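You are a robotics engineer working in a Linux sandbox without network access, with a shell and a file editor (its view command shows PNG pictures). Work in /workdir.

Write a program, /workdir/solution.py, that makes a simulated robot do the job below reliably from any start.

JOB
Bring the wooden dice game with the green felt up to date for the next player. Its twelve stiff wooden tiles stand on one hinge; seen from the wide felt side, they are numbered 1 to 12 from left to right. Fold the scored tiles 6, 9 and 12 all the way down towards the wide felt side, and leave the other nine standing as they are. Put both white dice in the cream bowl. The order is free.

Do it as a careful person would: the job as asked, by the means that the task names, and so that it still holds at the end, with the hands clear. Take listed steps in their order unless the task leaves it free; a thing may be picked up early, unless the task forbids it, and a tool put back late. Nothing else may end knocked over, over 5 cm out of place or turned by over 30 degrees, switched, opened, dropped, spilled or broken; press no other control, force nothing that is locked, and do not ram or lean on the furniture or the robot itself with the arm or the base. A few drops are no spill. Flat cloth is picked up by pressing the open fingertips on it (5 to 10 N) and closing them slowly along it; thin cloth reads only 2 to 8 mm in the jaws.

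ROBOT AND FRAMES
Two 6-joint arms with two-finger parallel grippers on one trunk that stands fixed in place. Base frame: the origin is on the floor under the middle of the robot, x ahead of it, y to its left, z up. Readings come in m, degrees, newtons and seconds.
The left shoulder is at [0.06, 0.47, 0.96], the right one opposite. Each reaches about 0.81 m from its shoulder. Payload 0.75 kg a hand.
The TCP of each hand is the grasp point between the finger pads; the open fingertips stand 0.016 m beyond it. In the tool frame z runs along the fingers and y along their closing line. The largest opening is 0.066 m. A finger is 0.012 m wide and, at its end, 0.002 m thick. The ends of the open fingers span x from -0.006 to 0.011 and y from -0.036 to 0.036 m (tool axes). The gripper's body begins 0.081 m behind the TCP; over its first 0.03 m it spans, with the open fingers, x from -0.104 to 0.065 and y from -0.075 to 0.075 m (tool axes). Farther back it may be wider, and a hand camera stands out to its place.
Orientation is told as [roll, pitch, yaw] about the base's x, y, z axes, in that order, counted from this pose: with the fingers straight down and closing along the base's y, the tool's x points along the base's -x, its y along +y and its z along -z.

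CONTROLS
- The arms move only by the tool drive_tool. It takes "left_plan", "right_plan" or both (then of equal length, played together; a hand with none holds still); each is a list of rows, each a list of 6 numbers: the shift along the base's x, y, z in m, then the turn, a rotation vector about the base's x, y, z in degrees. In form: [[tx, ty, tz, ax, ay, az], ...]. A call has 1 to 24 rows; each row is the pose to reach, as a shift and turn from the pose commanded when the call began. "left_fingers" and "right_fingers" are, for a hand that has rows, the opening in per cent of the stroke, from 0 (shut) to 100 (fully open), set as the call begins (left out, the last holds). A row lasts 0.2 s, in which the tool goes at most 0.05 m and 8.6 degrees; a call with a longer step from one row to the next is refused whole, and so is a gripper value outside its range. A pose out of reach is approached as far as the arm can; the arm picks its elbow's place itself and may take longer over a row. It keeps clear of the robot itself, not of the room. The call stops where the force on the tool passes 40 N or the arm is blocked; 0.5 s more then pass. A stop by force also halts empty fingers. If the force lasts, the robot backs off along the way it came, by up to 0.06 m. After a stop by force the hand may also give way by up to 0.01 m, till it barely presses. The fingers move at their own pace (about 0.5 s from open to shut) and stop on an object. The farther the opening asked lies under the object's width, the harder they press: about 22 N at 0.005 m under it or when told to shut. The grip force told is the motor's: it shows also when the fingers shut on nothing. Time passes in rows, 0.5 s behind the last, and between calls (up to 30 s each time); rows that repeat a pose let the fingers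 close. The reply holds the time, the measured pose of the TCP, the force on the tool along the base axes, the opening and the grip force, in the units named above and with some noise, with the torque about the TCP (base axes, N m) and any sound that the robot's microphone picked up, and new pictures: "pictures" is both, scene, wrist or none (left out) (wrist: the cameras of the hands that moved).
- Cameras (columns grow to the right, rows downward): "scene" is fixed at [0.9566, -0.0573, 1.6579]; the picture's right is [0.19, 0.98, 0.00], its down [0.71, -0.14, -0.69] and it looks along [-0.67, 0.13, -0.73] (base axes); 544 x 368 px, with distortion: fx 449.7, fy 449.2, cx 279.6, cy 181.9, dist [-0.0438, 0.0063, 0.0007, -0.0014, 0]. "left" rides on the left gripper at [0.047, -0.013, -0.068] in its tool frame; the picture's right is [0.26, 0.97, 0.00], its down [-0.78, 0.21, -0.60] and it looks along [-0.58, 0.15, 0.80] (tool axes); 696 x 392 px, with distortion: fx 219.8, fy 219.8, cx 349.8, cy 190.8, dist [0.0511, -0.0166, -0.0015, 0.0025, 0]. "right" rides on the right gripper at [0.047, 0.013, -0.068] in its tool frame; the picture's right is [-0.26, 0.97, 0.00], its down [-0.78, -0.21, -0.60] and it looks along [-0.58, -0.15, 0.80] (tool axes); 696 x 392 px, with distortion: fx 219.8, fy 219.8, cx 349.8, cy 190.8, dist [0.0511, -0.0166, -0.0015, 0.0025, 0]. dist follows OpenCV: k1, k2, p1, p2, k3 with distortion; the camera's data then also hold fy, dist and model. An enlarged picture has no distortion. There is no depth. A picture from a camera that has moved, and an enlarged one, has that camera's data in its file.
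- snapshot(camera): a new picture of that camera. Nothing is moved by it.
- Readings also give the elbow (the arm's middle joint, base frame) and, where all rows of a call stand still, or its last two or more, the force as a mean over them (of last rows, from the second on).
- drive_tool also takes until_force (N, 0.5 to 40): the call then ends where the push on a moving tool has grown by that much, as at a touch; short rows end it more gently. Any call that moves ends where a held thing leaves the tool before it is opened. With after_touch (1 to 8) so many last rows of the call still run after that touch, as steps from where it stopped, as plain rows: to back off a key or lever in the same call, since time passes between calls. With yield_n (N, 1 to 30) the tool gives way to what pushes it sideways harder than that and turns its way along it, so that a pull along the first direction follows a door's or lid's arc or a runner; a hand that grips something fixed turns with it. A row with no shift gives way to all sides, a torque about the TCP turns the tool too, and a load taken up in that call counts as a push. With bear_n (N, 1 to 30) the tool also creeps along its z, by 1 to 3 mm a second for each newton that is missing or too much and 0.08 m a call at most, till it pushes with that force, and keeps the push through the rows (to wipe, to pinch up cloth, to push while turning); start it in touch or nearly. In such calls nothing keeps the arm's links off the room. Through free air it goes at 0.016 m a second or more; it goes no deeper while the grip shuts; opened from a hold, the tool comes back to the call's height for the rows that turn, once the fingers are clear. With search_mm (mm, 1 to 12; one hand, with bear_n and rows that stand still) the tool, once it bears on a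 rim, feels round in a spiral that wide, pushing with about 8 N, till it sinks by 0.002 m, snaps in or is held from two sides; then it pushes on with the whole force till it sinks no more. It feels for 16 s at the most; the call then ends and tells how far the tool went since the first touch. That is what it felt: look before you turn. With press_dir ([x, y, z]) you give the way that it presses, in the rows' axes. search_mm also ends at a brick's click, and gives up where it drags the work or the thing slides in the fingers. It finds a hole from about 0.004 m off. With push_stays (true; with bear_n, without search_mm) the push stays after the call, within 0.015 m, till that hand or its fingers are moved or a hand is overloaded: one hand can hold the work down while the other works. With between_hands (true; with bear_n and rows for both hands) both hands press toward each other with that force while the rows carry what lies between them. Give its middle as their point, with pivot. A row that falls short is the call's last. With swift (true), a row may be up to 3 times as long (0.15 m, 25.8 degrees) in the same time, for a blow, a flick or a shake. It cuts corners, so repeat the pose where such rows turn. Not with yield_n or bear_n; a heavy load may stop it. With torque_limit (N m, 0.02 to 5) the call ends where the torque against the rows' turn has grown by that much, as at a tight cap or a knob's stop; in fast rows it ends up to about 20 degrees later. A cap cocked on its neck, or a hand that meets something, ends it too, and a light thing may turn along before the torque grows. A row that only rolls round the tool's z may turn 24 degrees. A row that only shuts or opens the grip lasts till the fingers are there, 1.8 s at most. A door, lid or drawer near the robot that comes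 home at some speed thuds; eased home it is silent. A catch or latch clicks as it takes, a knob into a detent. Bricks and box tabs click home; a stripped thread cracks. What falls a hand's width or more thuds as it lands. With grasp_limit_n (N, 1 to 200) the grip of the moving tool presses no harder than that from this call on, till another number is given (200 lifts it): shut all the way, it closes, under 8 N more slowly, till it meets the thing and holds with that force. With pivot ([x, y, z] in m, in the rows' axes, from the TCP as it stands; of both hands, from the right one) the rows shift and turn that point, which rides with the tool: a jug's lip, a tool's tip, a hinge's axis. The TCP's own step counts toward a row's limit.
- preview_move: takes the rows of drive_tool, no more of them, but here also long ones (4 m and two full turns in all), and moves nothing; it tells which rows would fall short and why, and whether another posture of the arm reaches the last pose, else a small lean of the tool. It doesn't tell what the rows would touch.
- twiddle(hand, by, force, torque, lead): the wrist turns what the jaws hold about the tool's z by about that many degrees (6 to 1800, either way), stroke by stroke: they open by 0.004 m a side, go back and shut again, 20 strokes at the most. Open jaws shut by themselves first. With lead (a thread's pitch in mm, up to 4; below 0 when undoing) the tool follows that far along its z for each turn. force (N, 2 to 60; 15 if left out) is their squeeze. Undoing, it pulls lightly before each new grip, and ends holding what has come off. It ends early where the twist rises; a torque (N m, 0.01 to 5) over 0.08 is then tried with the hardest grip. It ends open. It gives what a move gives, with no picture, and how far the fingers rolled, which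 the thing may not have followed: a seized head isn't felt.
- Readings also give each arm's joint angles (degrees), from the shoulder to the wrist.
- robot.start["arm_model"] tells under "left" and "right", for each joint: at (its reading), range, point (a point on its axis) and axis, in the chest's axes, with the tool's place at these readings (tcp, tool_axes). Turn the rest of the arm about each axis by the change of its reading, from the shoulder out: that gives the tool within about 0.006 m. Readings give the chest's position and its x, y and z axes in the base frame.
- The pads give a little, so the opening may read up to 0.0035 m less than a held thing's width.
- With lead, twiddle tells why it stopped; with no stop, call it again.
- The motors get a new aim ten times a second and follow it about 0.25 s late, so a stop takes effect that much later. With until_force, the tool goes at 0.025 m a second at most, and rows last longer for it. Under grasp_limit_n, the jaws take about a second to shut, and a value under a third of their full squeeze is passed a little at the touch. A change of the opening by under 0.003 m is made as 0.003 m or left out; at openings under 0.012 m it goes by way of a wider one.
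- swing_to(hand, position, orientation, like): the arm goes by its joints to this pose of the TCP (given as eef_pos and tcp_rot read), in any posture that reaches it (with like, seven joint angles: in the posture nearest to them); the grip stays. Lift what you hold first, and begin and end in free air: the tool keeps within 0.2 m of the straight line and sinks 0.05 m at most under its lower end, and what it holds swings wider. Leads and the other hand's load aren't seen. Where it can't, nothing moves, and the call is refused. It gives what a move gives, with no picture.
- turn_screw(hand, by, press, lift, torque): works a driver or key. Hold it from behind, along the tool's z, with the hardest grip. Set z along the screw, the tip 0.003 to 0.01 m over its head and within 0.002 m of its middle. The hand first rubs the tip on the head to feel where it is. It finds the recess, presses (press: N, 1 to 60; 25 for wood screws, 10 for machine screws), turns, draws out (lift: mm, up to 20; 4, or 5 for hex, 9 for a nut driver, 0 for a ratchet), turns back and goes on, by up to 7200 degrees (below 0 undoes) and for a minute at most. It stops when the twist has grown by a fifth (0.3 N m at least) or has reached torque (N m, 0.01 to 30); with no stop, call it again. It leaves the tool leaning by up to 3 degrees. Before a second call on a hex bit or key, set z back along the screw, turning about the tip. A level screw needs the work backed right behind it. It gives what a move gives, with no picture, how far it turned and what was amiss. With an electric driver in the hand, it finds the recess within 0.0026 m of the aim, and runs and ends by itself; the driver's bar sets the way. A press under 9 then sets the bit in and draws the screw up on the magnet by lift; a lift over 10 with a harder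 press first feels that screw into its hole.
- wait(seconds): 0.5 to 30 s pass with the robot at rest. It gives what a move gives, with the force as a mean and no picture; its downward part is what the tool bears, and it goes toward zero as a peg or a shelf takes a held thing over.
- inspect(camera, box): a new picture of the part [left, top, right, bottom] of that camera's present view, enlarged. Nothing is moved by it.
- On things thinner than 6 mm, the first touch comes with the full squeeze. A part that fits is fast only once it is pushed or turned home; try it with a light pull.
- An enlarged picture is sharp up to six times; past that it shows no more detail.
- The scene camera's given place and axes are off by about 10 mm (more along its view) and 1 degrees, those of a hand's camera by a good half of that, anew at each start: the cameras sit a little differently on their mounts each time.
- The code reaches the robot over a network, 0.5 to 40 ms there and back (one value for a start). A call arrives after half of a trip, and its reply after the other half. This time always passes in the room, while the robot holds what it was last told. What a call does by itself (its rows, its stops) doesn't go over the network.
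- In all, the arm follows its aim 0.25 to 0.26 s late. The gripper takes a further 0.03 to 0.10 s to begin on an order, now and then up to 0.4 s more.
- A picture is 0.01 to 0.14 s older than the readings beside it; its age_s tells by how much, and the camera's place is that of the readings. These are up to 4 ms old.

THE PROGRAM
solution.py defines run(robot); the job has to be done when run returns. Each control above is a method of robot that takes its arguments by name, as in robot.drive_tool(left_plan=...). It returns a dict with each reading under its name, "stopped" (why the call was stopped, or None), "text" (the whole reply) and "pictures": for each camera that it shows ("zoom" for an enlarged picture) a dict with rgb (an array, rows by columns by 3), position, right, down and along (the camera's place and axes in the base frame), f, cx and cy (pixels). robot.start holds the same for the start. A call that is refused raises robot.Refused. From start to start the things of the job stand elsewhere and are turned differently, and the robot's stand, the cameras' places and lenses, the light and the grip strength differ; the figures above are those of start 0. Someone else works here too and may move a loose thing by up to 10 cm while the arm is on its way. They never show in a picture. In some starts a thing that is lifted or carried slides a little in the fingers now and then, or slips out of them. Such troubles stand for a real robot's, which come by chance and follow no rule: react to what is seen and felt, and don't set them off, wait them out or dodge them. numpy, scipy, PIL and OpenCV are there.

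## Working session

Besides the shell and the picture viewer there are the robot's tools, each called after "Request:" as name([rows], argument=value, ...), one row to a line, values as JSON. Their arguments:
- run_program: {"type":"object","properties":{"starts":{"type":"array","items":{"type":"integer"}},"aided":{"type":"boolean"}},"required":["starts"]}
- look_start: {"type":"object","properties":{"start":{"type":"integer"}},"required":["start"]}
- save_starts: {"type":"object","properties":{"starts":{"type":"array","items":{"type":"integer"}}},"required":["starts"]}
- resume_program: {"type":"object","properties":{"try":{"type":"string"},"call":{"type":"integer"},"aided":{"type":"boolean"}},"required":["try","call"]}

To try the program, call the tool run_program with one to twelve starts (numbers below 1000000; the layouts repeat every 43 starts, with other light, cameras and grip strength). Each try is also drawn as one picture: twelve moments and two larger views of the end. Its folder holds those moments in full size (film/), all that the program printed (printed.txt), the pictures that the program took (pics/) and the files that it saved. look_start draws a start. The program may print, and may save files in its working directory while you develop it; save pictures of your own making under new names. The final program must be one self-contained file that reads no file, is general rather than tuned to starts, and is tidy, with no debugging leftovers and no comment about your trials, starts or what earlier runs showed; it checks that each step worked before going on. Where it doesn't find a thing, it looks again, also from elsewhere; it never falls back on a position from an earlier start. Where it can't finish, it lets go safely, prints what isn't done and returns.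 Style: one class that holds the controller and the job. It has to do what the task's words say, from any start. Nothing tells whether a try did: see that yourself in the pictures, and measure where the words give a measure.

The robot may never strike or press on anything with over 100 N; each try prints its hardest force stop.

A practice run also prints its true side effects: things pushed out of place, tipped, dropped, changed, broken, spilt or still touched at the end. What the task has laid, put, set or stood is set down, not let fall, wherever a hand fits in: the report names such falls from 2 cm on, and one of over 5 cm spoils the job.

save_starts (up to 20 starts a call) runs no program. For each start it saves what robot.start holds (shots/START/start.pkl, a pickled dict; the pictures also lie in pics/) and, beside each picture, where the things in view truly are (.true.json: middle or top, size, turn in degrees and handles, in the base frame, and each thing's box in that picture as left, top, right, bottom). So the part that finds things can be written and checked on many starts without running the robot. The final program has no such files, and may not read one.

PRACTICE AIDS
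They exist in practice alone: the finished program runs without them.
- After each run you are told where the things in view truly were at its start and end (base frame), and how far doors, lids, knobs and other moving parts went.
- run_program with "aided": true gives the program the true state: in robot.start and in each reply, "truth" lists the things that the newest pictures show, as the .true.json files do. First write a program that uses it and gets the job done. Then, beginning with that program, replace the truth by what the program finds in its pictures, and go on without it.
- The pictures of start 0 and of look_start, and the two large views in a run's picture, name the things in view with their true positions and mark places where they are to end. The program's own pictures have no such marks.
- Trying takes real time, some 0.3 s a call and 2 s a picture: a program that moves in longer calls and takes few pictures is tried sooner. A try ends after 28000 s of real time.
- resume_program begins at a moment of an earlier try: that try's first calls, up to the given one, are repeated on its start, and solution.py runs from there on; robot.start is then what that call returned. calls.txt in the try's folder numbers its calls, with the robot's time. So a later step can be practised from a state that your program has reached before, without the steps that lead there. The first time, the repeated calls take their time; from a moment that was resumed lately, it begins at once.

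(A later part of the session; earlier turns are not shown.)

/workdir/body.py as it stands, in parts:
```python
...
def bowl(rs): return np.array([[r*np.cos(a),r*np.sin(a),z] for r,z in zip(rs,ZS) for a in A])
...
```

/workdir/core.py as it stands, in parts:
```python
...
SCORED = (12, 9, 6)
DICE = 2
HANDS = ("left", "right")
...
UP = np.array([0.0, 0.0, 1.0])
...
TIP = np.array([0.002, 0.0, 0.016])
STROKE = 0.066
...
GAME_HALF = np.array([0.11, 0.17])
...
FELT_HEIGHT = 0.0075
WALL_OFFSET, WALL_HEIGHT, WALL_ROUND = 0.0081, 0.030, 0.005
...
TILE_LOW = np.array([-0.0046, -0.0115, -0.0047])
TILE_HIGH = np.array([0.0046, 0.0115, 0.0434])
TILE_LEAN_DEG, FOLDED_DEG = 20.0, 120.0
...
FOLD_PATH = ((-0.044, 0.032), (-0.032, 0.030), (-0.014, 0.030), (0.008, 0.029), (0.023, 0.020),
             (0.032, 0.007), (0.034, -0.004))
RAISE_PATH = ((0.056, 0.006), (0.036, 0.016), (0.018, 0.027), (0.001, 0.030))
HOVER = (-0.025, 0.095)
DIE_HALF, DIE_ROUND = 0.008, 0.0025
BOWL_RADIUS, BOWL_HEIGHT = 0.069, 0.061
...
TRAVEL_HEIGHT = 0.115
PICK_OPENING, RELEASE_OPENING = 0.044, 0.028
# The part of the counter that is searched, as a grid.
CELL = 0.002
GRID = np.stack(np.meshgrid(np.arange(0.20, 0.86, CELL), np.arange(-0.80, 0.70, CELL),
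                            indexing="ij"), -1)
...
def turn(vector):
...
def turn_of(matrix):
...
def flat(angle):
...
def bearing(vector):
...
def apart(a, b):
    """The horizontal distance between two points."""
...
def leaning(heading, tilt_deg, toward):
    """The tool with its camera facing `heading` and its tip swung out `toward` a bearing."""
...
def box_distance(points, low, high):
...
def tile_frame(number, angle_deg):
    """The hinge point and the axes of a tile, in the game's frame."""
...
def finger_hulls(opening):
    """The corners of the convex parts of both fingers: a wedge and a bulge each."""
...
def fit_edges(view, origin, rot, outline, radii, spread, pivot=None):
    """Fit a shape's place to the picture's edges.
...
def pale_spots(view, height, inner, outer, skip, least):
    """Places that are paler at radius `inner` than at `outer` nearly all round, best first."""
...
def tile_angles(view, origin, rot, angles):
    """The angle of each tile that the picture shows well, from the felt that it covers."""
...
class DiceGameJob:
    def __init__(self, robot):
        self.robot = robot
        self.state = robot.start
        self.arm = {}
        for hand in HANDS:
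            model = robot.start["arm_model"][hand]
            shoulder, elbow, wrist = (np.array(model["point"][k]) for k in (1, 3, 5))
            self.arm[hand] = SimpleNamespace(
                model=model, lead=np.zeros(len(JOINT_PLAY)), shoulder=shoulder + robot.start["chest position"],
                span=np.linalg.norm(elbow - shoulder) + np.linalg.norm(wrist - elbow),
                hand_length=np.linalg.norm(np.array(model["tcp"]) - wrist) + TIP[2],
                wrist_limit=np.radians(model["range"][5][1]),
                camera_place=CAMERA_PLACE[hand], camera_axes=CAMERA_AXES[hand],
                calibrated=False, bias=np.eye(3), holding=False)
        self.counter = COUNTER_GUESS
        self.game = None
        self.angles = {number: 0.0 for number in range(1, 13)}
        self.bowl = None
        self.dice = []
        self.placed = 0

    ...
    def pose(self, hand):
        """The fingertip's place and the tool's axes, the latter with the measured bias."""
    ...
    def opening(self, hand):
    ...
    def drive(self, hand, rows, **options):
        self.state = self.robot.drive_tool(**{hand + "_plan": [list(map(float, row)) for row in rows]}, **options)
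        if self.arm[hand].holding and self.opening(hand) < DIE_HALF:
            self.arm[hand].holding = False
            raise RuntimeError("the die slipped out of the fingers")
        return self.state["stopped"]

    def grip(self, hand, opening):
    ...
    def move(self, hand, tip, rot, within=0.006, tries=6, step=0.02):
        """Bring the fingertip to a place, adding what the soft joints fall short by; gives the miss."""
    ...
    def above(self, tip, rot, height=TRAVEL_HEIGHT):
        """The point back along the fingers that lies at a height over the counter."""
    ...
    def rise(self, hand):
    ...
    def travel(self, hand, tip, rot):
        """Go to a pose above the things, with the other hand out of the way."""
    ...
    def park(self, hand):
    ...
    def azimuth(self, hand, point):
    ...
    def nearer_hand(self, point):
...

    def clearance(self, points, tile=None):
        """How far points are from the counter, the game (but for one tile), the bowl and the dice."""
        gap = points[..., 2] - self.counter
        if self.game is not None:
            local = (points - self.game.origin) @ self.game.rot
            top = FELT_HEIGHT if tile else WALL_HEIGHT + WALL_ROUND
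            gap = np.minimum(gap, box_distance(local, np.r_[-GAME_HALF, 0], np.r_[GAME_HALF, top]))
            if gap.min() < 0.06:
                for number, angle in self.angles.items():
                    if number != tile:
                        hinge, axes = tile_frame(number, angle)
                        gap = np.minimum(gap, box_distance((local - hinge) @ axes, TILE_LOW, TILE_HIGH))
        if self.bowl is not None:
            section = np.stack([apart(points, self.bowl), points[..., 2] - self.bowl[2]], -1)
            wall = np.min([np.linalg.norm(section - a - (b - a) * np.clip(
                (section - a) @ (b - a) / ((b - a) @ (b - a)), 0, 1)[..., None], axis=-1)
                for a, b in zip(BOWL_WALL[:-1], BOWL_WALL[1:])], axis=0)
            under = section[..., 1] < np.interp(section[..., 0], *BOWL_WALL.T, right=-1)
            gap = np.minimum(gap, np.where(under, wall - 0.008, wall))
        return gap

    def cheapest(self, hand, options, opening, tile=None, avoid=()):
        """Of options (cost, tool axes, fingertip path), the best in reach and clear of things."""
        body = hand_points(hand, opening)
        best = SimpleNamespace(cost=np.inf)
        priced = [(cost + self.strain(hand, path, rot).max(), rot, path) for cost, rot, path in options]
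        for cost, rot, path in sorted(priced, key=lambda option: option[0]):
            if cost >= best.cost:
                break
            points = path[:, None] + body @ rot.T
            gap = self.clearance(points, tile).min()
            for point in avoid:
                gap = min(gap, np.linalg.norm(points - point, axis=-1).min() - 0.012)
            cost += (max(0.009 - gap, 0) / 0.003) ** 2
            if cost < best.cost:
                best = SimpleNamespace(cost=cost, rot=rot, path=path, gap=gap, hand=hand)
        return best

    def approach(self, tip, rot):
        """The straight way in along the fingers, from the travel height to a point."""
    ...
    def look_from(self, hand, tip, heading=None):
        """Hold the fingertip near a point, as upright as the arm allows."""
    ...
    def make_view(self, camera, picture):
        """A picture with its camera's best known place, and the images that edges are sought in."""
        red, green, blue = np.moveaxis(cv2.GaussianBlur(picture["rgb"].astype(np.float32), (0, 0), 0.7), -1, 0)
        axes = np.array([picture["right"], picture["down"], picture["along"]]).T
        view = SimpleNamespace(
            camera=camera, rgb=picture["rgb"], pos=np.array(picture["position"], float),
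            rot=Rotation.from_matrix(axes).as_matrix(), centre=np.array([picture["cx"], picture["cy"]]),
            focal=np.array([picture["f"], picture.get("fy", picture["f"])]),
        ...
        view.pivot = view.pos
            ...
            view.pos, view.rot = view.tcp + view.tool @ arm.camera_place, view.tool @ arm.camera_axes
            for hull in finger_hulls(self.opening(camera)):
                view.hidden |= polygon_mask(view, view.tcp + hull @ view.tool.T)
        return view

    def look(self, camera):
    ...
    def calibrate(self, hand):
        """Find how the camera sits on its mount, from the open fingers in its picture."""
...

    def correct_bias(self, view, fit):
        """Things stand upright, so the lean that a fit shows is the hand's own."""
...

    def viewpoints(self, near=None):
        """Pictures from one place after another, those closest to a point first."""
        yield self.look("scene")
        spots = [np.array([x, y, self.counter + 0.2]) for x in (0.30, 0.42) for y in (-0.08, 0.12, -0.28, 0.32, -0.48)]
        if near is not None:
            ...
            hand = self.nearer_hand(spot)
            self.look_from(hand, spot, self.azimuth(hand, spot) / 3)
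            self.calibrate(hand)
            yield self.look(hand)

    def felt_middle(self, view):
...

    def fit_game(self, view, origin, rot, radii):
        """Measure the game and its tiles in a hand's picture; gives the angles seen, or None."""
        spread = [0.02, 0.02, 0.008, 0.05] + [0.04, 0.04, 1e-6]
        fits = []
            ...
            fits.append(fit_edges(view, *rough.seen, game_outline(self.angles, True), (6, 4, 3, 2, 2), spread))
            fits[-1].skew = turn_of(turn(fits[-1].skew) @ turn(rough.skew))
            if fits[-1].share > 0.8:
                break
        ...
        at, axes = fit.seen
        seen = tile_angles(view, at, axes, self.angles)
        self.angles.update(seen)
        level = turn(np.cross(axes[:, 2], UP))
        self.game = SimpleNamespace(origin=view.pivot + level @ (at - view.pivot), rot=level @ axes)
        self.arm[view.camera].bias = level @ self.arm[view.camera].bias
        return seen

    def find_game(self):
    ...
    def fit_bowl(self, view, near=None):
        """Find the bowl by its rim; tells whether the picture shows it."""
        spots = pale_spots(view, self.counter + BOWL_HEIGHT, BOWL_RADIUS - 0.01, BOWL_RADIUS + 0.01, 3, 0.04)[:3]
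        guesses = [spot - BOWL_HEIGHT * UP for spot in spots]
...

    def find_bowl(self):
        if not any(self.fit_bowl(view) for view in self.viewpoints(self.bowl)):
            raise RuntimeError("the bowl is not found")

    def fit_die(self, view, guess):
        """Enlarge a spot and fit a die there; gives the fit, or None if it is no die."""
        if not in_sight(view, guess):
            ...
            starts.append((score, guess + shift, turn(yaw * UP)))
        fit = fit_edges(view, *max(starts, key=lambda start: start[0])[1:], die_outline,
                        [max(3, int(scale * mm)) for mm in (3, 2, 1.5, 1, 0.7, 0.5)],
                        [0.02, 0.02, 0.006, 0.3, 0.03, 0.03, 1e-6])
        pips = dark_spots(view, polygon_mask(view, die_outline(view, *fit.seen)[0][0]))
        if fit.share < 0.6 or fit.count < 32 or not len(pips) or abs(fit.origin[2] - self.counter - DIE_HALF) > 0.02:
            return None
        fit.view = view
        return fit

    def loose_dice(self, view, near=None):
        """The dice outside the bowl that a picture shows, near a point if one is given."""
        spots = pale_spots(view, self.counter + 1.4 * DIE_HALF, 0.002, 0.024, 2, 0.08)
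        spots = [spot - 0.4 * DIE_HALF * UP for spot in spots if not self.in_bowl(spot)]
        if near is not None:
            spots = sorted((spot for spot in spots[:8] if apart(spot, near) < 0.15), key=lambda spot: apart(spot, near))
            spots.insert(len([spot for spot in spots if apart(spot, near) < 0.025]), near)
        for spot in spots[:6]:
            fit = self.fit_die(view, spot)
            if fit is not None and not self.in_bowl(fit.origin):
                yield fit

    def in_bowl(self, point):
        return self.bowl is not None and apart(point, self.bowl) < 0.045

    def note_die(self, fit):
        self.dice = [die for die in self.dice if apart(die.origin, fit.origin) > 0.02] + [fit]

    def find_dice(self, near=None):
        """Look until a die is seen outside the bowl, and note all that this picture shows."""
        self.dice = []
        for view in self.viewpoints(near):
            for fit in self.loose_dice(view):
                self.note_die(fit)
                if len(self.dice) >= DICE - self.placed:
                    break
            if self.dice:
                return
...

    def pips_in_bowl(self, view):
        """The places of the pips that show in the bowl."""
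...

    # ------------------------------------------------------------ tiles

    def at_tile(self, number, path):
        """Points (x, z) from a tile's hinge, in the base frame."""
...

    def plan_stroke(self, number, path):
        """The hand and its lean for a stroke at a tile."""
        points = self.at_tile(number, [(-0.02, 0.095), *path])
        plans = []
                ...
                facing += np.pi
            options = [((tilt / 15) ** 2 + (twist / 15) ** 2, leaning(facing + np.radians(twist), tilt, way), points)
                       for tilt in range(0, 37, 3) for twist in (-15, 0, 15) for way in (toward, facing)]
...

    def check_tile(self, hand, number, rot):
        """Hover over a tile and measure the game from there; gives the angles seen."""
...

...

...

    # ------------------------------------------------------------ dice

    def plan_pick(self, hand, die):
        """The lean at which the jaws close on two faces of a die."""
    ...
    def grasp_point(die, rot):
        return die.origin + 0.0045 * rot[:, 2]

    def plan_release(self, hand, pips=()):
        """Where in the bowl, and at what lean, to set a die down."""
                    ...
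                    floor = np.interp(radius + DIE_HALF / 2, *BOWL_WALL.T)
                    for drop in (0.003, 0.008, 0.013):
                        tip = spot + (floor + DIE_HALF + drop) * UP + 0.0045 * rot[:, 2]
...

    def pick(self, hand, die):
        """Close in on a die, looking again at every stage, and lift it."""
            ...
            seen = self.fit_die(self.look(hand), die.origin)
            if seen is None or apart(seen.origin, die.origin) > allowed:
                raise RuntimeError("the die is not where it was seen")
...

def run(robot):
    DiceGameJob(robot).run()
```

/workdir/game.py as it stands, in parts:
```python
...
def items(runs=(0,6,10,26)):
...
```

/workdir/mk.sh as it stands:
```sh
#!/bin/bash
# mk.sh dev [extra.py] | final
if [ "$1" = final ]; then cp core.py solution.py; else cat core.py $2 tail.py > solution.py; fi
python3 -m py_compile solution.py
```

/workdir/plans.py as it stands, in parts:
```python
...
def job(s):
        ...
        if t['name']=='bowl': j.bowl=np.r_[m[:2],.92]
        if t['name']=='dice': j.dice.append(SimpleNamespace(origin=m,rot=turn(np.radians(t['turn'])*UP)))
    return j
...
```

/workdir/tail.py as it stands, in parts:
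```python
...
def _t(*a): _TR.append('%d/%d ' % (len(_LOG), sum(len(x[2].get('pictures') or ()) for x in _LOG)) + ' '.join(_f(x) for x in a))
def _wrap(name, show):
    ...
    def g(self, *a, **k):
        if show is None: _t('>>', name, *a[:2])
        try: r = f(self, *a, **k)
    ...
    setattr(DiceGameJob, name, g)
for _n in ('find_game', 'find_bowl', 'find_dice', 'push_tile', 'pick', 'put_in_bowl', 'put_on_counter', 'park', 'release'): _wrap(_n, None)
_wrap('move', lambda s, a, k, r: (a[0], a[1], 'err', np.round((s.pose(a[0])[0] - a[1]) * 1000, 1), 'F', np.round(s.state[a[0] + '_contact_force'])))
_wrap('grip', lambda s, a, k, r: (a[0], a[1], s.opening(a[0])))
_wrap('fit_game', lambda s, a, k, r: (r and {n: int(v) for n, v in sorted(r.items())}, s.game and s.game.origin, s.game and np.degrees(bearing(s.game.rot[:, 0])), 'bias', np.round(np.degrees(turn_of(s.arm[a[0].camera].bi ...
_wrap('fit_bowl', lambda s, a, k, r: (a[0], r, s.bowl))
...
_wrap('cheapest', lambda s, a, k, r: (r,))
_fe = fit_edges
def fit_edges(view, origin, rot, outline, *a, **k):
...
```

```bash
cd /workdir && sed -i "s/t\['turn'\]/t['yaw']/" plans.py && time python3 plans.py
```

```text
 0 g[ 0.52 -0.23] b[0.55 0.05] r2/6 r0/0 r0/0 |rel l5/24/7 r26/44/-4 |[0.39 0.06] l1/14 r2/10 |[0.38 0.16] l0/16 r10/7
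 1 g[ 0.5  -0.38] b[ 0.47 -0.04] r0/0 r0/0 r0/0 |rel l6/32/6 r2/20/10 |[ 0.34 -0.19] l11/7 r0/16 |[0.32 0.05] l0/15 r1/12
 2 g[ 0.56 -0.28] b[ 0.58 -0.  ] r2/6 r0/0 r0/0 |rel l16/40/2 r15/40/2 |[0.39 0.04] l1/13 r3/10 |[0.54 0.18] l1/13 r99/3
 3 g[ 0.55 -0.42] b[ 0.53 -0.03] r0/0 r0/0 r0/0 |rel l11/36/5 r5/24/7 |[ 0.38 -0.1 ] l4/9 r0/16 |[0.4  0.02] l1/12 r2/12
 4 g[ 0.47 -0.18] b[0.5  0.17] r2/9 r0/0 r0/0 |rel l1/8/10 r99/44/-7 |[0.32 0.04] l0/15 r2/12 |[0.4  0.33] l0/16 r99/7
 5 g[ 0.55 -0.26] b[0.58 0.17] r2/9 r0/0 r0/0 |rel l2/20/10 r99/44/-7 |[0.43 0.04] l1/12 r3/10 |[0.37 0.17] l0/16 r9/7
 6 g[ 0.61 -0.23] b[0.61 0.13] r8/21 r3/12 r1/6 |rel l5/28/6 r99/44/-7 |[0.47 0.09] l1/13 r8/7 |[0.5  0.21] l0/15 r99/7
 7 g[ 0.42 -0.18] b[0.44 0.1 ] r1/3 r0/0 r0/0 |rel l1/8/10 r10/36/5 |[0.31 0.11] l1/16 r3/8 |[0.3  0.29] l0/16 r99/7
 8 g[ 0.46 -0.23] b[0.45 0.05] r0/3 r0/0 r0/0 |rel l1/12/8 r5/32/6 |[0.3  0.07] l0/16 r2/11 |[0.42 0.23] l1/16 r99/-7
 9 g[ 0.55 -0.28] b[0.57 0.07] r1/6 r0/0 r0/0 |rel l5/28/6 r33/44/-5 |[ 0.32 -0.04] l2/12 r0/15 |[0.34 0.23] l1/16 r99/7
10 g[ 0.5  -0.39] b[ 0.42 -0.05] r0/0 r0/0 r0/0 |rel l3/24/6 r1/8/10 |[ 0.31 -0.24] l99/7 r0/16 |[0.42 0.06] l2/7 r31/-7
11 g[ 0.6  -0.22] b[0.62 0.19] r8/21 r3/12 r1/6 |rel l3/24/6 r99/44/-7 |[0.51 0.07] l2/8 r9/7 |[0.47 0.05] l1/12 r4/9
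12 g[ 0.55 -0.38] b[0.54 0.06] r0/0 r0/0 r0/0 |rel l4/24/7 r26/44/-4 |[ 0.34 -0.16] l7/8 r0/16 |[ 0.38 -0.12] l4/8 r0/16
13 g[ 0.5  -0.36] b[0.57 0.03] r0/0 r0/0 r0/0 |rel l8/32/6 r27/44/-4 |[ 0.29 -0.24] l99/7 r0/16 |[0.29 0.14] l0/16 r6/8
14 g[ 0.55 -0.21] b[0.57 0.18] r5/15 r1/6 r0/0 |rel l1/16/9 r99/44/-7 |[ 0.38 -0.09] l4/9 r1/15 |[0.36 0.07] l0/15 r2/10
15 g[ 0.51 -0.23] b[0.56 0.02] r1/6 r0/0 r0/0 |rel l7/32/6 r15/40/2 |[0.37 0.06] l1/15 r3/10 |[0.43 0.24] l0/16 r99/7
16 g[ 0.55 -0.23] b[0.58 0.07] r3/15 r0/3 r0/0 |rel l5/28/6 r35/44/-5 |[0.4  0.07] l1/14 r3/9 |[0.38 0.04] l2/13 r2/11
17 g[ 0.52 -0.03] b[0.58 0.25] l0/6 l5/18 r4/15 |rel l1/12/8 r99/44/-7 |[0.41 0.24] l0/16 r99/7 |[0.38 0.3 ] l0/16 r99/7
18 g[ 0.55 -0.29] b[ 0.55 -0.01] r1/6 r0/0 r0/0 |rel l11/36/5 r6/32/6 |[0.4  0.04] l1/13 r2/11 |[0.52 0.11] l2/12 r99/2
19 g[ 0.43 -0.28] b[0.45 0.07] r0/0 r0/0 r0/0 |rel l1/12/8 r6/32/6 |[ 0.29 -0.17] l15/1 r3/8 |[0.3  0.13] l0/16 r3/10
20 g[ 0.56 -0.23] b[0.6  0.05] r4/15 r1/6 r0/0 |rel l11/36/5 r34/44/-5 |[ 0.31 -0.  ] l1/13 r0/14 |[0.3  0.14] l0/16 r3/9
21 g[ 0.55 -0.37] b[0.53 0.07] r0/0 r0/0 r0/0 |rel l3/20/10 r26/44/-4 |[ 0.36 -0.05] l6/3 r1/14 |[ 0.39 -0.04] l6/4 r1/13
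22 g[ 0.55 -0.28] b[0.58 0.05] r1/6 r0/0 r0/0 |rel l7/32/6 r33/44/-5 |[ 0.37 -0.1 ] l3/9 r0/16 |[0.51 0.15] l1/13 r99/-8
23 g[ 0.58 -0.23] b[0.62 0.12] r6/18 r2/9 r0/3 |rel l6/32/6 r99/44/-7 |[ 0.5  -0.03] l5/8 r27/-4 |[0.51 0.22] l0/15 r99/7
24 g[ 0.53 -0.28] b[0.52 0.12] r0/3 r0/0 r0/0 |rel l1/16/9 r39/44/-6 |[ 0.41 -0.03] l2/11 r6/3 |[ 0.37 -0.01] l1/12 r1/13
25 g[ 0.58 -0.23] b[0.53 0.18] r6/18 r2/9 r0/3 |rel l1/8/10 r99/44/-7 |[ 0.42 -0.12] l6/8 r0/15 |[0.46 0.05] l1/12 r5/8
26 g[ 0.5  -0.38] b[ 0.57 -0.12] r0/0 r0/0 r0/0 |rel l99/44/-7 r3/24/6 |[ 0.32 -0.06] l1/12 r1/16 |[0.47 0.09] l1/13 r7/8
27 g[ 0.54 -0.23] b[0.6  0.12] r3/12 r0/3 r0/0 |rel l4/24/7 r99/44/-7 |[0.32 0.03] l0/15 r2/12 |[0.4  0.07] l1/14 r5/8
28 g[ 0.49 -0.23] b[0.48 0.13] r1/6 r0/0 r0/0 |rel l1/8/10 r33/44/-5 |[ 0.41 -0.02] l3/10 r1/9 |[0.36 0.08] l1/15 r3/10
29 g[ 0.45 -0.28] b[0.46 0.02] r0/0 r0/0 r0/0 |rel l2/20/10 r3/24/6 |[ 0.33 -0.06] l1/12 r0/16 |[0.33 0.03] l1/8 r2/12
real	0m32.935s
user	0m32.667s
sys	0m0.145s
```

```bash
cd /workdir && cat > ed.py <<'E'
s=open('core.py').read()
def rep(a,b,n=1):
    global s
    assert s.count(a)==n,(s.count(a),a)
    s=s.replace(a,b); open('core.py','w').write(s)
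def between(a,b,new):
    global s
    i=s.index(a); j=s.index(b,i); s=s[:i]+new+s[j:]; open('core.py','w').write(s)
E
python3 - <<'E'
from ed import *
rep('''        self.bowl = None
        self.dice = []
''','''        self.unchecked = set(self.angles)
        self.bowl = None
        self.dice = []
        self.pick_places = []
''')
between('    def clearance(','        if self.bowl is not None:\n            section','''    def clearance(self, points, tile=None):
        """How far points are from the counter, the game (but for one tile) and the bowl."""
        gap = points[..., 2] - self.counter
        if self.game is not None:
            local = (points - self.game.origin) @ self.game.rot
            section = np.stack([box_distance(local[..., :2], -GAME_HALF, GAME_HALF), local[..., 2]], -1)
            gap = np.minimum(gap, box_distance(section, np.array([-1.0, 0]), np.array([0, FELT_HEIGHT])))
            gap = np.minimum(gap, box_distance(section, np.array([-0.012, 0]), np.array([0, WALL_HEIGHT + WALL_ROUND])))
            if gap.min() < 0.06:
                for number, angle in self.angles.items():
                    if number != tile:
                        hinge, axes = tile_frame(number, angle)
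                        gap = np.minimum(gap, box_distance((local - hinge) @ axes, TILE_LOW, TILE_HIGH))
''')
rep('''            cost += (max(0.009 - gap, 0) / 0.003) ** 2
''','''            cost += (max(0.009 - gap, 0) / 0.003) ** 2 + (max(0.002 - gap, 0) / 0.001) ** 2
''')
rep('''            for hull in finger_hulls(self.opening(camera)):
''','''            held = [TIP + np.array(list(np.ndindex(2, 2, 2))) * 0.03 - 0.015] if arm.holding else []
            for hull in finger_hulls(self.opening(camera)) + held:
''')
between('    def correct_bias(','    def viewpoints(','')
rep("self.counter + 0.2]) for x in (0.30, 0.42)","self.counter + 0.21]) for x in (0.30, 0.42)")
rep('''            self.look_from(hand, spot, self.azimuth(hand, spot) / 3)
            self.calibrate(hand)
''','''            self.look_from(hand, spot, self.azimuth(hand, spot) / 3)
            self.grip(hand, STROKE)
            self.calibrate(hand)
''')
rep('''            fits[-1].skew = turn_of(turn(fits[-1].skew) @ turn(rough.skew))
''','')
between('''    def fit_game(self''','''        spread = [0.02, 0.02, 0.008''','''    def fit_game(self, view, origin, rot, radii):
        """Measure the game in a hand's picture; gives its place as that camera sees it, or None."""
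''')
rep('''        seen = tile_angles(view, at, axes, self.angles)
        self.angles.update(seen)
''','')
rep('''        self.arm[view.camera].bias = level @ self.arm[view.camera].bias
        return seen
''','''        self.arm[view.camera].bias = level @ self.arm[view.camera].bias
        return fit.seen
''')
rep('''3, 0.04)[:3]''','''3, 0.04)[:5]''')
between('    def find_bowl(self)','    def fit_die(','''    def find_bowl(self):
        near = self.bowl if self.bowl is not None else self.game and self.game.origin
        if not any(self.fit_bowl(view) for view in self.viewpoints(near)):
            raise RuntimeError("the bowl is not found")

''')
rep('''        fit = fit_edges(view, *max(starts, key=lambda start: start[0])[1:], die_outline,
                        [max(3, int(scale * mm)) for mm in (3, 2, 1.5, 1, 0.7, 0.5)],
                        [0.02, 0.02, 0.006, 0.3, 0.03, 0.03, 1e-6])
''','''        depth, lean = (0.006, 0.03) if view.camera in HANDS else (0.001, 1e-6)
        fit = fit_edges(view, *max(starts, key=lambda start: start[0])[1:], die_outline,
                        [max(3, int(scale * mm)) for mm in (3, 2, 1.5, 1, 0.7, 0.5)],
                        [0.02, 0.02, depth, 0.3, lean, lean, 1e-6])
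''')
rep('''        fit.view = view
''','')
between('    def loose_dice(','    def pips_in_bowl(','''    def loose_dice(self, view, near=None):
        """A die that a picture shows outside the bowl, near a point if one is given, and its neighbour."""
        spots = pale_spots(view, self.counter + 1.4 * DIE_HALF, 0.002, 0.024, 3, 0.08)
        spots = [spot - 0.4 * DIE_HALF * UP for spot in spots if not self.in_bowl(spot)][:8]
        if near is not None:
            spots = [spot for spot in spots if apart(spot, near) < 0.15][:5]
            spots = sorted(spots, key=lambda spot: apart(spot, near) > 0.05) + [near]
        found = []
        for spot in spots[:6]:
            if len(found) + self.placed < DICE and all(0.014 < apart(spot, die.origin) < 0.07 for die in found):
                fit = self.fit_die(view, spot)
                if fit and not self.in_bowl(fit.origin) and all(apart(fit.origin, die.origin) > 0.012 for die in found):
                    found.append(fit)
        return found

    def in_bowl(self, point):
        return self.bowl is not None and apart(point, self.bowl) < 0.035

    def find_dice(self, near):
        """Look until a die is seen outside the bowl; tells whether one is."""
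        for view in self.viewpoints(near):
            self.dice = self.loose_dice(view)
            if self.dice:
                return True
        return False

''')
between('    # ------------------------------------------------------------ tiles','    def at_tile(','''    def count_in_bowl(self, hand, expected):
        """How many dice show in the bowl: the pips of two spread wider than one die."""
        count, toward = 0, self.azimuth(hand, self.bowl)
        for twist in (0, 0.6, -0.6):
            self.look_from(hand, self.bowl + TRAVEL_HEIGHT * UP - 0.02 * flat(toward + twist), toward + twist)
            self.grip(hand, STROKE)
            self.calibrate(hand)
            view = self.look(hand)
            if self.fit_bowl(view, self.bowl):
                pips = self.pips_in_bowl(view)
                if len(pips):
                    count = max(count, 1 + int(apart(pips[:, None], pips).max() > 2.6 * DIE_HALF))
            if count >= expected:
                break
        return min(count, expected)

    # ------------------------------------------------------------ tiles

''')
rep("points = self.at_tile(number, [(-0.02, 0.095), *path])","points = self.at_tile(number, [HOVER, *path])")
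between('    def check_tile(','    # ------------------------------------------------------------ dice','''    def read_tiles(self, hand):
        """Measure the game and the angles of its tiles from where the hand is."""
        view = self.look(hand)
        seen = self.fit_game(view, self.game.origin, self.game.rot, (16, 10, 6))
        if seen is None:
            self.find_game()
            raise RuntimeError("the game was not where it had been seen")
        angles = tile_angles(view, *seen, self.angles)
        self.angles.update(angles)
        self.unchecked -= set(angles)

    def push_tile(self, number, path, angle):
        """Set the shut fingertips at the start of a path and push a tile along it to an angle."""
        plan = self.plan_stroke(number, path)
        hand, rot = plan.hand, plan.rot
        if plan.cost > 30:
            raise RuntimeError("tile %d is out of reach" % number)
        self.travel(hand, plan.path[0], rot)
        self.calibrate(hand)
        self.grip(hand, 0.0)
        for stage, allowed in ((HOVER, 0.015), ((path[0][0], 0.06), 0.008)):
            self.move(hand, self.at_tile(number, stage), rot, within=0.005)
            aim = self.at_tile(number, stage)
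            if self.fit_game(self.look(hand), self.game.origin, self.game.rot, (16, 10, 6)) is None:
                self.find_game()
            if np.linalg.norm(self.at_tile(number, stage) - self.pose(hand)[0]) > allowed + 0.005:
                raise RuntimeError("the game was not where it had been seen")
        self.unchecked |= {number - 1, number, number + 1} & set(self.angles)
        for point in path:
            goal = self.at_tile(number, point)
            if self.move(hand, goal, rot, within=0.0025, tries=3, step=0.006) > 0.008:
                raise RuntimeError("the fingertips left their way round tile %d" % number)
        self.angles[number] = angle
        self.move(hand, self.above(goal, rot), rot, within=0.01)
        self.read_tiles(hand)

    def tiles_wrong(self):
        return [number for number in sorted(self.angles, reverse=True)
                if abs(self.angles[number] - (FOLDED_DEG if number in SCORED else 0)) > 9]

    def view_tile(self, number):
        """Look down on a tile and its neighbours."""
        spot = self.at_tile(np.clip(number, 2, 11), (0.025, 0.11))
        hand = self.nearer_hand(spot)
        self.look_from(hand, spot, self.facing(hand))
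        self.calibrate(hand)
        self.read_tiles(hand)

    def tend_tiles(self):
        """Fold a scored tile, stand a leaning one up again, or look at one that has not been seen since."""
        if self.game is None:
            self.find_game()
        for number in self.tiles_wrong():
            if number in SCORED:
                return self.push_tile(number, FOLD_PATH, FOLDED_DEG)
        for number in self.tiles_wrong():
            self.view_tile(number)
            if number in self.tiles_wrong() and self.angles[number] <= 75:
                return self.push_tile(number, RAISE_PATH, 0.0)
        if self.unchecked:
            self.view_tile(max(self.unchecked))

''')
between('    def plan_stroke(','            options = [((tilt / 15)','''    def facing(self, hand):
        """The heading across the hinge that points away from a hand's shoulder."""
        across = bearing(self.game.rot[:, 0])
        return across + np.pi * (np.cos(across - self.azimuth(hand, self.game.origin)) < 0)

    def plan_stroke(self, number, path):
        """The hand and its lean for a stroke at a tile."""
        points = self.at_tile(number, [HOVER, *path])
        plans = []
        for hand in HANDS:
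            toward, facing = self.azimuth(hand, points[-1]), self.facing(hand)
''')
rep("for drop in (0.003, 0.008, 0.013):","for drop in (0.005, 0.009, 0.013):")
between('    def pick(self','def run(robot)','''    def plan_rest(self, hand, taker):
        """A place for a die between things that stand on the counter, handy for the hand that takes it next."""
        known = [self.bowl, *self.pick_places]
        if self.game is not None:
            known += [self.game.origin + self.game.rot[:, :2] @ (GAME_HALF * (2 * np.array(corner) - 1))
                      for corner in np.ndindex(2, 2)]
        area = cv2.convexHull(np.array(known, np.float32)[:, :2].copy())
        spots = [np.r_[spot, self.counter + DIE_HALF] for spot in GRID[::10, ::10].reshape(-1, 2)
                 if cv2.pointPolygonTest(area, tuple(spot), True) > 0.01]
        spots = [spot for spot in spots if self.clearance(spot + 0.04 * UP) > 0.035 and apart(spot, self.bowl) > 0.11]
        options = []
        for spot in spots + self.pick_places[-1:]:
            toward = self.azimuth(hand, spot)
            for tilt in range(0, 41, 8):
                rot = leaning(toward, tilt, toward)
                cost = (tilt / 12) ** 2 + (apart(spot, self.arm[taker].shoulder) / 0.2) ** 2 \\
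                    + 50 * any(apart(spot, die.origin) < 0.05 for die in self.dice)
                options.append((cost, rot, self.approach(spot + 0.004 * UP + GRASP_DEPTH * rot[:, 2], rot)))
        return self.cheapest(hand, options, RELEASE_OPENING)

    def pick(self, hand, die):
        """Close in on a die, looking again at every stage, and lift it."""
        plan = self.plan_pick(hand, die)
        for _ in range(4):
            self.travel(hand, plan.path[0], plan.rot)
            self.grip(hand, STROKE)
            self.calibrate(hand)
            view, before = self.look(hand), die.origin
            self.dice = self.loose_dice(view, before)
            if not self.dice:
                raise RuntimeError("the die is not where it was seen")
            die = min(self.dice, key=lambda die: apart(die.origin, before))
            self.arm[hand].bias = turn(-die.skew * [1, 1, 0]) @ self.arm[hand].bias
            plan = self.plan_pick(hand, die)
            if plan.cost > 30:
                raise RuntimeError("the %s hand cannot get at the die" % hand)
            if apart(die.origin, before) < 0.03:
                break
        self.grip(hand, PICK_OPENING)
        self.move(hand, plan.path[0], plan.rot, within=0.01)
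        for back, allowed in ((0.035, 0.012), (0.012, 0.006)):
            self.move(hand, self.grasp_point(die, plan.rot) - back * plan.rot[:, 2], plan.rot, within=0.003, step=0.015)
            seen = self.fit_die(self.look(hand), die.origin)
            if seen is None or apart(seen.origin, die.origin) > allowed:
                raise RuntimeError("the die is not where it was seen")
            die = seen
        self.move(hand, self.grasp_point(die, plan.rot), plan.rot, within=0.0015, tries=4, step=0.006)
        self.grip(hand, 0.0)
        if not DIE_HALF < self.opening(hand) < 2.5 * DIE_HALF:
            self.grip(hand, PICK_OPENING)
            raise RuntimeError("the fingers did not close on the die")
        self.arm[hand].holding = True
        self.pick_places.append(die.origin)
        self.dice = [other for other in self.dice if apart(other.origin, die.origin) > 0.012]
        self.rise(hand)

    def set_down(self, hand, tip, rot):
        if self.move(hand, tip, rot, within=0.002, tries=3, step=0.01) > 0.008:
            raise RuntimeError("the die does not get down to its place")
        self.arm[hand].holding = False
        self.grip(hand, RELEASE_OPENING)
        self.rise(hand)

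    def put_on_counter(self, hand, taker):
        plan = self.plan_rest(hand, taker)
        for _ in range(3):
            self.travel(hand, plan.path[0], plan.rot)
            view, before = self.look(hand), plan.path[-1]
            self.fit_bowl(view)
            self.dice += self.loose_dice(view, before)
            plan = self.plan_rest(hand, taker)
            if apart(plan.path[-1], before) < 0.03:
                break
        for point in plan.path[:-1:2]:
            self.move(hand, point, plan.rot, within=0.005)
        self.set_down(hand, plan.path[-1], plan.rot)

    def put_in_bowl(self, hand):
        """Carry the die over the bowl, measure the bowl from there and set the die on a free spot."""
        plan = self.plan_release(hand)
        for _ in range(5):
            if plan.cost > 40:
                raise RuntimeError("the bowl is out of the %s hand's reach" % hand)
            self.travel(hand, plan.path[0], plan.rot)
            view, before = self.look(hand), self.bowl
            if not self.fit_bowl(view, before):
                if not self.fit_bowl(self.look("scene")):
                    break
                plan = self.plan_release(hand)
                continue
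            plan = self.plan_release(hand, self.pips_in_bowl(view))
            if apart(self.bowl, before) > 0.025 or plan.cost > 40:
                continue
            self.move(hand, plan.path[0], plan.rot, within=0.01)
            self.move(hand, self.above(plan.path[-1], plan.rot, BOWL_HEIGHT + 0.02), plan.rot, within=0.004)
            before = self.bowl
            if self.fit_bowl(self.look(hand), before) and apart(self.bowl, before) < 0.01:
                self.move(hand, plan.path[-2] + self.bowl - before, plan.rot, within=0.003, step=0.012)
                return self.set_down(hand, plan.path[-1] + self.bowl - before, plan.rot)
        raise RuntimeError("the bowl cannot be made out")

    def move_die(self):
        """Bring one loose die into the bowl or, if no hand reaches both, half way there."""
        self.find_bowl()
        release = {hand: self.plan_release(hand).cost for hand in HANDS}
        setter = min(HANDS, key=release.get)
        if not self.find_dice(self.last_held if self.last_held is not None else self.bowl):
            self.placed = self.count_in_bowl(setter, DICE)
            if self.placed < DICE:
                raise RuntimeError("a die is not found")
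            return
        cost, die, hand = min(((self.plan_pick(hand, die).cost + min(release[hand], release[setter] + 12), die, hand)
                               for die in self.dice for hand in HANDS), key=lambda choice: choice[0])
        self.pick(hand, die)
        if release[hand] > release[setter] + 12:
            self.put_on_counter(hand, setter)
        else:
            self.put_in_bowl(hand)
            self.last_held = None
            self.placed = self.count_in_bowl(hand, self.placed + 1)
        self.park(hand)

    # ------------------------------------------------------------ the whole

    def let_go(self, hand):
        """Bring a hand clear of the things, empty."""
        self.rise(hand)
        if self.arm[hand].holding:
            self.put_on_counter(hand, hand)

    def attempt(self, step, *arguments):
        """Run a step; tells whether it went through."""
        try:
            step(*arguments)
            return True
        except (RuntimeError, self.robot.Refused) as trouble:
            print("Trouble:", trouble)
            return False

    def persist(self, step, done, tries):
        """Repeat a step until its work is done, clearing the hands after each trouble."""
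        for _ in range(tries):
            if not done() and not self.attempt(step):
                for hand in HANDS:
                    any(self.attempt(self.let_go, hand) for _ in range(3))

    def run(self):
        self.persist(self.find_game, lambda: self.game is not None, 2)
        self.persist(self.move_die, lambda: self.placed == DICE, 12)
        self.persist(self.tend_tiles, lambda: not self.tiles_wrong() and not self.unchecked, 14)
        for hand in HANDS:
            self.attempt(self.park, hand)
        undone = ["tile %d is not as it should be" % number for number in self.tiles_wrong()]
        undone += ["tile %d could not be checked" % number for number in sorted(self.unchecked)]
        if self.placed < DICE:
            undone.append("only %d of the dice are seen in the bowl" % self.placed)
        print("Not done: " + "; ".join(undone) if undone else "Done.")


''')
rep("PICK_OPENING, RELEASE_OPENING = 0.044, 0.028\n","PICK_OPENING, RELEASE_OPENING = 0.044, 0.028\nGRASP_DEPTH = 0.0045\n")
rep("0.0045 * rot[:, 2]","GRASP_DEPTH * rot[:, 2]",2)
rep('''        self.pick_places = []
''','''        self.pick_places = []
        self.last_held = None
''')
rep('''        if self.arm[hand].holding and self.opening(hand) < DIE_HALF:
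            self.arm[hand].holding = False
            raise RuntimeError("the die slipped out of the fingers")
''','''        if self.arm[hand].holding:
            self.last_held = self.pose(hand)[0]
            if self.opening(hand) < DIE_HALF:
                self.arm[hand].holding = False
                raise RuntimeError("the die slipped out of the fingers")
''')
rep('''            aim = self.at_tile(number, stage)
''','')
rep('''((HOVER, 0.015), ((path[0][0], 0.06), 0.008))''','''((HOVER, 0.03), ((path[0][0], 0.06), 0.013))''')
rep("> allowed + 0.005:","> allowed:")
E
python3 - <<'E'
s=open('/workdir/tail.py').read()
s=s.replace("for _n in ('find_game', 'find_bowl', 'find_dice', 'push_tile', 'pick', 'put_in_bowl', 'put_on_counter', 'park', 'release'): _wrap(_n, None)",
"for _n in ('find_game', 'find_bowl', 'find_dice', 'push_tile', 'view_tile', 'pick', 'put_in_bowl', 'put_on_counter', 'park', 'set_down'): _wrap(_n, None)\n_wrap('count_in_bowl', lambda s, a, k, r: (a[1], '->', r))\n_wrap('read_tiles', lambda s, a, k, r: ({n: int(v) for n, v in s.angles.items() if v}, 'unchecked', sorted(s.unchecked)))")
s=s.replace("(r and {n: int(v) for n, v in sorted(r.items())}, s.game","(r is not None, s.game")
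s=s.replace("_fe = fit_edges","""_st = DiceGameJob.steer
def _steer(s, hand, shift, spin, count):
    a = s.pose(hand)[0] + shift; r0 = s.pose(hand)[1]; r = _st(s, hand, shift, spin, count)
    if count <= 24: _t('      steer', hand[0], np.round(shift * 1000), 'miss', np.round((s.pose(hand)[0] - a - (turn(spin) @ r0 - r0) @ TIP) * 1000, 1))
    return r
DiceGameJob.steer = _steer
_fe = fit_edges""")
s=s.replace("_t('>>', name, *a[:2])","_t('>>', name, *[x for x in a[:2] if not isinstance(x, tuple)])")
open('/workdir/tail.py','w').write(s)
E
./mk.sh dev && python3 -m pyflakes core.py 2>&1 | head
```

```text
python3.13: No module named pyflakes
```

Request:
run_program(starts=[0,2,13])

```text
start 0: the program ran to its end; ended at 202 s after 182 calls; force stops 0; side effects: none; picture: runs/007_start0/film.png
truly, at the start (base frame, m): number twelve tile middle [0.439, -0.09, 0.967], turned to -0.0 degrees (shut 0.0, open 120.0); number nine tile middle [0.439, -0.168, 0.967], turned to -0.0 degrees (shut 0.0, open 120.0); number six tile middle [0.439, -0.246, 0.967], turned to -0.0 degrees (shut 0.0, open 120.0); dice middle [0.392, 0.062, 0.928], turned -105.0 degrees; bowl middle [0.547, 0.049, 0.951], turned -76.0 degrees; dice middle [0.38, 0.165, 0.928], turned -136.0 degrees; number seven tile middle [0.439, -0.22, 0.967], turned to -0.0 degrees (shut 0.0, open 120.0); number eight tile middle [0.439, -0.194, 0.967], turned to -0.0 degrees (shut 0.0, open 120.0); number five tile middle [0.439, -0.272, 0.967], turned to -0.0 degrees (shut 0.0, open 120.0); number ten tile middle [0.439, -0.142, 0.967], turned to -0.0 degrees (shut 0.0, open 120.0); number four tile middle [0.439, -0.298, 0.967], turned to -0.0 degrees (shut 0.0, open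 120.0); number eleven tile middle [0.439, -0.116, 0.967], turned to -0.0 degrees (shut 0.0, open 120.0); number three tile middle [0.439, -0.324, 0.967], turned to -0.0 degrees (shut 0.0, open 120.0); number two tile middle [0.439, -0.35, 0.967], turned to -0.0 degrees (shut 0.0, open 120.0); number one tile middle [0.439, -0.376, 0.967], turned to -0.0 degrees (shut 0.0, open 120.0); dice game middle [0.516, -0.233, 0.937], turned 90.0 degrees
truly, at the end (base frame, m): number twelve tile middle [0.464, -0.091, 0.944], turned to 120.0 degrees (shut 0.0, open 120.0); number nine tile middle [0.464, -0.169, 0.944], turned to 120.0 degrees (shut 0.0, open 120.0); number six tile middle [0.465, -0.247, 0.944], turned to 120.0 degrees (shut 0.0, open 120.0); dice middle [0.535, 0.053, 0.935], turned -111.0 degrees; bowl middle [0.547, 0.049, 0.951], turned -76.0 degrees; dice middle [0.55, 0.032, 0.935], turned -121.0 degrees; number one tile middle [0.437, -0.377, 0.967], turned to -0.0 degrees (shut 0.0, open 120.0); number two tile middle [0.437, -0.351, 0.967], turned to -0.0 degrees (shut 0.0, open 120.0); number three tile middle [0.437, -0.325, 0.967], turned to -0.0 degrees (shut 0.0, open 120.0); number four tile middle [0.437, -0.299, 0.967], turned to -0.0 degrees (shut 0.0, open 120.0); number five tile middle [0.437, -0.273, 0.967], turned to -0.0 degrees (shut 0.0, open 120.0); number seven tile middle [0.437, -0.221, 0.967], turned to -0.0 degrees (shut 0.0, open 120.0); number eight tile middle [0.437, -0.195, 0.967], turned to -0.0 degrees (shut 0.0, open 120.0); dice game middle [0.514, -0.234, 0.937], turned 90.0 degrees; number ten tile middle [0.437, -0.143, 0.967], turned to -0.0 degrees (shut 0.0, open 120.0); number eleven tile middle [0.437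, -0.117, 0.967], turned to -0.0 degrees (shut 0.0, open 120.0)
truly, parts that move: number twelve tile turns from 0 (shut) to 120 (open) degrees: -0 at the start, -0 to 120 on the way, 120 at the end; number nine tile turns from 0 (shut) to 120 (open) degrees: -0 at the start, -0 to 120 on the way, 120 at the end; number six tile turns from 0 (shut) to 120 (open) degrees: -0 at the start, -0 to 120 on the way, 120 at the end; number seven tile turns from 0 (shut) to 120 (open) degrees: -0 at the start, -0 to -0 on the way, -0 at the end; number eight tile turns from 0 (shut) to 120 (open) degrees: -0 at the start, -0 to -0 on the way, -0 at the end; number five tile turns from 0 (shut) to 120 (open) degrees: -0 at the start, -0 to -0 on the way, -0 at the end; number ten tile turns from 0 (shut) to 120 (open) degrees: -0 at the start, -0 to -0 on the way, -0 at the end; number four tile turns from 0 (shut) to 120 (open) degrees: -0 at the start, -0 to -0 on the way, -0 at the end
Done.

start 2: the program ran to its end; ended at 438 s after 491 calls; force stops 0; side effects: none; picture: runs/007_start2/film.png
truly, at the start (base frame, m): number twelve tile middle [0.487, -0.14, 0.967], turned to -0.0 degrees (shut 0.0, open 120.0); number nine tile middle [0.487, -0.218, 0.967], turned to -0.0 degrees (shut 0.0, open 120.0); number six tile middle [0.487, -0.296, 0.967], turned to -0.0 degrees (shut 0.0, open 120.0); dice middle [0.386, 0.036, 0.928], turned -167.0 degrees; bowl middle [0.584, -0.003, 0.951], turned -128.0 degrees; dice middle [0.542, 0.175, 0.928], turned 165.0 degrees; number eight tile middle [0.487, -0.244, 0.967], turned to -0.0 degrees (shut 0.0, open 120.0); number seven tile middle [0.487, -0.27, 0.967], turned to -0.0 degrees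 (shut 0.0, open 120.0); number ten tile middle [0.487, -0.192, 0.967], turned to -0.0 degrees (shut 0.0, open 120.0); number eleven tile middle [0.487, -0.166, 0.967], turned to -0.0 degrees (shut 0.0, open 120.0); number five tile middle [0.487, -0.322, 0.967], turned to -0.0 degrees (shut 0.0, open 120.0); number four tile middle [0.487, -0.348, 0.967], turned to -0.0 degrees (shut 0.0, open 120.0); number three tile middle [0.487, -0.374, 0.967], turned to -0.0 degrees (shut 0.0, open 120.0); number two tile middle [0.487, -0.4, 0.967], turned to -0.0 degrees (shut 0.0, open 120.0); number one tile middle [0.487, -0.426, 0.967], turned to -0.0 degrees (shut 0.0, open 120.0); dice game middle [0.564, -0.283, 0.937], turned 90.0 degrees
truly, at the end (base frame, m): number twelve tile middle [0.514, -0.14, 0.944], turned to 120.0 degrees (shut 0.0, open 120.0); number nine tile middle [0.514, -0.218, 0.944], turned to 120.0 degrees (shut 0.0, open 120.0); number six tile middle [0.514, -0.296, 0.944], turned to 120.0 degrees (shut 0.0, open 120.0); dice middle [0.539, -0.398, 0.938], turned -168.0 degrees; bowl middle [0.584, -0.003, 0.951], turned -128.0 degrees; dice middle [0.554, 0.071, 0.928], turned -52.0 degrees; number one tile middle [0.487, -0.426, 0.967], turned to -0.0 degrees (shut 0.0, open 120.0); number two tile middle [0.487, -0.4, 0.967], turned to -0.0 degrees (shut 0.0, open 120.0); number three tile middle [0.487, -0.374, 0.967], turned to -0.0 degrees (shut 0.0, open 120.0); number four tile middle [0.487, -0.348, 0.967], turned to -0.0 degrees (shut 0.0, open 120.0); number five tile middle [0.487, -0.322, 0.967], turned to -0.0 degrees (shut 0.0, open 120.0); number seven tile middle [0.487, -0.27, 0.967], turned to -0.0 degrees (shut 0.0,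 open 120.0); number eight tile middle [0.487, -0.244, 0.967], turned to -0.0 degrees (shut 0.0, open 120.0); number ten tile middle [0.487, -0.192, 0.967], turned to -0.0 degrees (shut 0.0, open 120.0); dice game middle [0.564, -0.283, 0.937], turned 90.0 degrees; number eleven tile middle [0.487, -0.166, 0.967], turned to -0.0 degrees (shut 0.0, open 120.0)
truly, parts that move: number twelve tile turns from 0 (shut) to 120 (open) degrees: -0 at the start, -0 to 120 on the way, 120 at the end; number nine tile turns from 0 (shut) to 120 (open) degrees: -0 at the start, -0 to 120 on the way, 120 at the end; number six tile turns from 0 (shut) to 120 (open) degrees: -0 at the start, -0 to 120 on the way, 120 at the end; number eight tile turns from 0 (shut) to 120 (open) degrees: -0 at the start, -0 to -0 on the way, -0 at the end; number seven tile turns from 0 (shut) to 120 (open) degrees: -0 at the start, -0 to -0 on the way, -0 at the end; number ten tile turns from 0 (shut) to 120 (open) degrees: -0 at the start, -0 to -0 on the way, -0 at the end; number eleven tile turns from 0 (shut) to 120 (open) degrees: -0 at the start, -0 to -0 on the way, -0 at the end; number five tile turns from 0 (shut) to 120 (open) degrees: -0 at the start, -0 to -0 on the way, -0 at the end
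Trouble: the bowl is out of the left hand's reach
Trouble: the bowl is out of the left hand's reach
Trouble: the bowl is out of the left hand's reach
Trouble: the bowl is out of the left hand's reach
Trouble: the bowl is out of the left hand's reach
Trouble: the bowl is out of the left hand's reach
Trouble: the bowl is out of the left hand's reach
Trouble: the bowl is out of the left hand's reach
Trouble: the bowl is out of the right hand's reach
Trouble: the bowl is out of the right hand's reach
Trouble: the bowl is out of the right hand's reach
Not done: only 0 of the dice are seen in the bowl

start 13: the program ran to its end; ended at 455 s after 515 calls; force stops 0; side effects: none; picture: runs/007_start13/film.png
truly, at the start (base frame, m): number twelve tile middle [0.423, -0.214, 0.967], turned to -0.0 degrees (shut 0.0, open 120.0); number nine tile middle [0.423, -0.292, 0.967], turned to -0.0 degrees (shut 0.0, open 120.0); number six tile middle [0.423, -0.37, 0.967], turned to -0.0 degrees (shut 0.0, open 120.0); dice middle [0.291, -0.245, 0.928], turned -63.0 degrees; bowl middle [0.574, 0.03, 0.951], turned -97.0 degrees; dice middle [0.291, 0.135, 0.928], turned 21.0 degrees; number seven tile middle [0.423, -0.344, 0.967], turned to -0.0 degrees (shut 0.0, open 120.0); number five tile middle [0.423, -0.396, 0.967], turned to -0.0 degrees (shut 0.0, open 120.0); number eight tile middle [0.423, -0.318, 0.967], turned to -0.0 degrees (shut 0.0, open 120.0); number four tile middle [0.423, -0.422, 0.967], turned to -0.0 degrees (shut 0.0, open 120.0); number three tile middle [0.423, -0.448, 0.967], turned to -0.0 degrees (shut 0.0, open 120.0); number ten tile middle [0.423, -0.266, 0.967], turned to -0.0 degrees (shut 0.0, open 120.0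); number two tile middle [0.423, -0.474, 0.967], turned to -0.0 degrees (shut 0.0, open 120.0); number eleven tile middle [0.423, -0.24, 0.967], turned to -0.0 degrees (shut 0.0, open 120.0); number one tile middle [0.423, -0.5, 0.967], turned to -0.0 degrees (shut 0.0, open 120.0); dice game middle [0.5, -0.357, 0.937], turned 90.0 degrees
truly, at the end (base frame, m): number twelve tile middle [0.45, -0.214, 0.944], turned to 120.0 degrees (shut 0.0, open 120.0); number nine tile middle [0.45, -0.292, 0.944], turned to 120.0 degrees (shut 0.0, open 120.0); number six tile middle [0.45, -0.37, 0.944], turned to 120.0 degrees (shut 0.0, open 120.0); dice middle [0.291, -0.245, 0.928], turned -63.0 degrees; bowl middle [0.574, 0.03, 0.951], turned -97.0 degrees; dice middle [0.279, 0.14, 0.928], turned 31.0 degrees; number two tile middle [0.423, -0.474, 0.967], turned to -0.0 degrees (shut 0.0, open 120.0); number three tile middle [0.423, -0.448, 0.967], turned to -0.0 degrees (shut 0.0, open 120.0); number one tile middle [0.423, -0.5, 0.967], turned to -0.0 degrees (shut 0.0, open 120.0); number four tile middle [0.423, -0.422, 0.967], turned to -0.0 degrees (shut 0.0, open 120.0); number five tile middle [0.423, -0.396, 0.967], turned to -0.0 degrees (shut 0.0, open 120.0); number seven tile middle [0.423, -0.344, 0.967], turned to -0.0 degrees (shut 0.0, open 120.0); number eight tile middle [0.423, -0.318, 0.967], turned to -0.0 degrees (shut 0.0, open 120.0); number ten tile middle [0.423, -0.266, 0.967], turned to -0.0 degrees (shut 0.0, open 120.0); number eleven tile middle [0.423, -0.24, 0.967], turned to -0.0 degrees (shut 0.0, open 120.0); dice game middle [0.5, -0.357, 0.937], turned 90.0 degrees
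truly, parts that move: number twelve tile turns from 0 (shut) to 120 (open) degrees: -0 at the start, -0 to 120 on the way, 120 at the end; number nine tile turns from 0 (shut) to 120 (open) degrees: -0 at the start, -0 to 120 on the way, 120 at the end; number six tile turns from 0 (shut) to 120 (open) degrees: -0 at the start, -0 to 120 on the way, 120 at the end; number seven tile turns from 0 (shut) to 120 (open) degrees: -0 at the start, -0 to -0 on the way, -0 at the end; number five tile turns from 0 (shut) to 120 (open) degrees: -0 at the start, -0 to -0 on the way, -0 at the end; number eight tile turns from 0 (shut) to 120 (open) degrees: -0 at the start, -0 to -0 on the way, -0 at the end; number four tile turns from 0 (shut) to 120 (open) degrees: -0 at the start, -0 to -0 on the way, -0 at the end; number three tile turns from 0 (shut) to 120 (open) degrees: -0 at the start, -0 to -0 on the way, -0 at the end
Trouble: the die is not where it was seen
Trouble: the bowl cannot be made out
Trouble: the bowl cannot be made out
Trouble: the bowl cannot be made out
Trouble: the bowl cannot be made out
Trouble: the bowl cannot be made out
Trouble: the bowl cannot be made out
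Trouble: the bowl cannot be made out
Trouble: the bowl cannot be made out
Trouble: the bowl cannot be made out
Trouble: the bowl cannot be made out
Trouble: the bowl cannot be made out
Not done: only 0 of the dice are seen in the bowl
```

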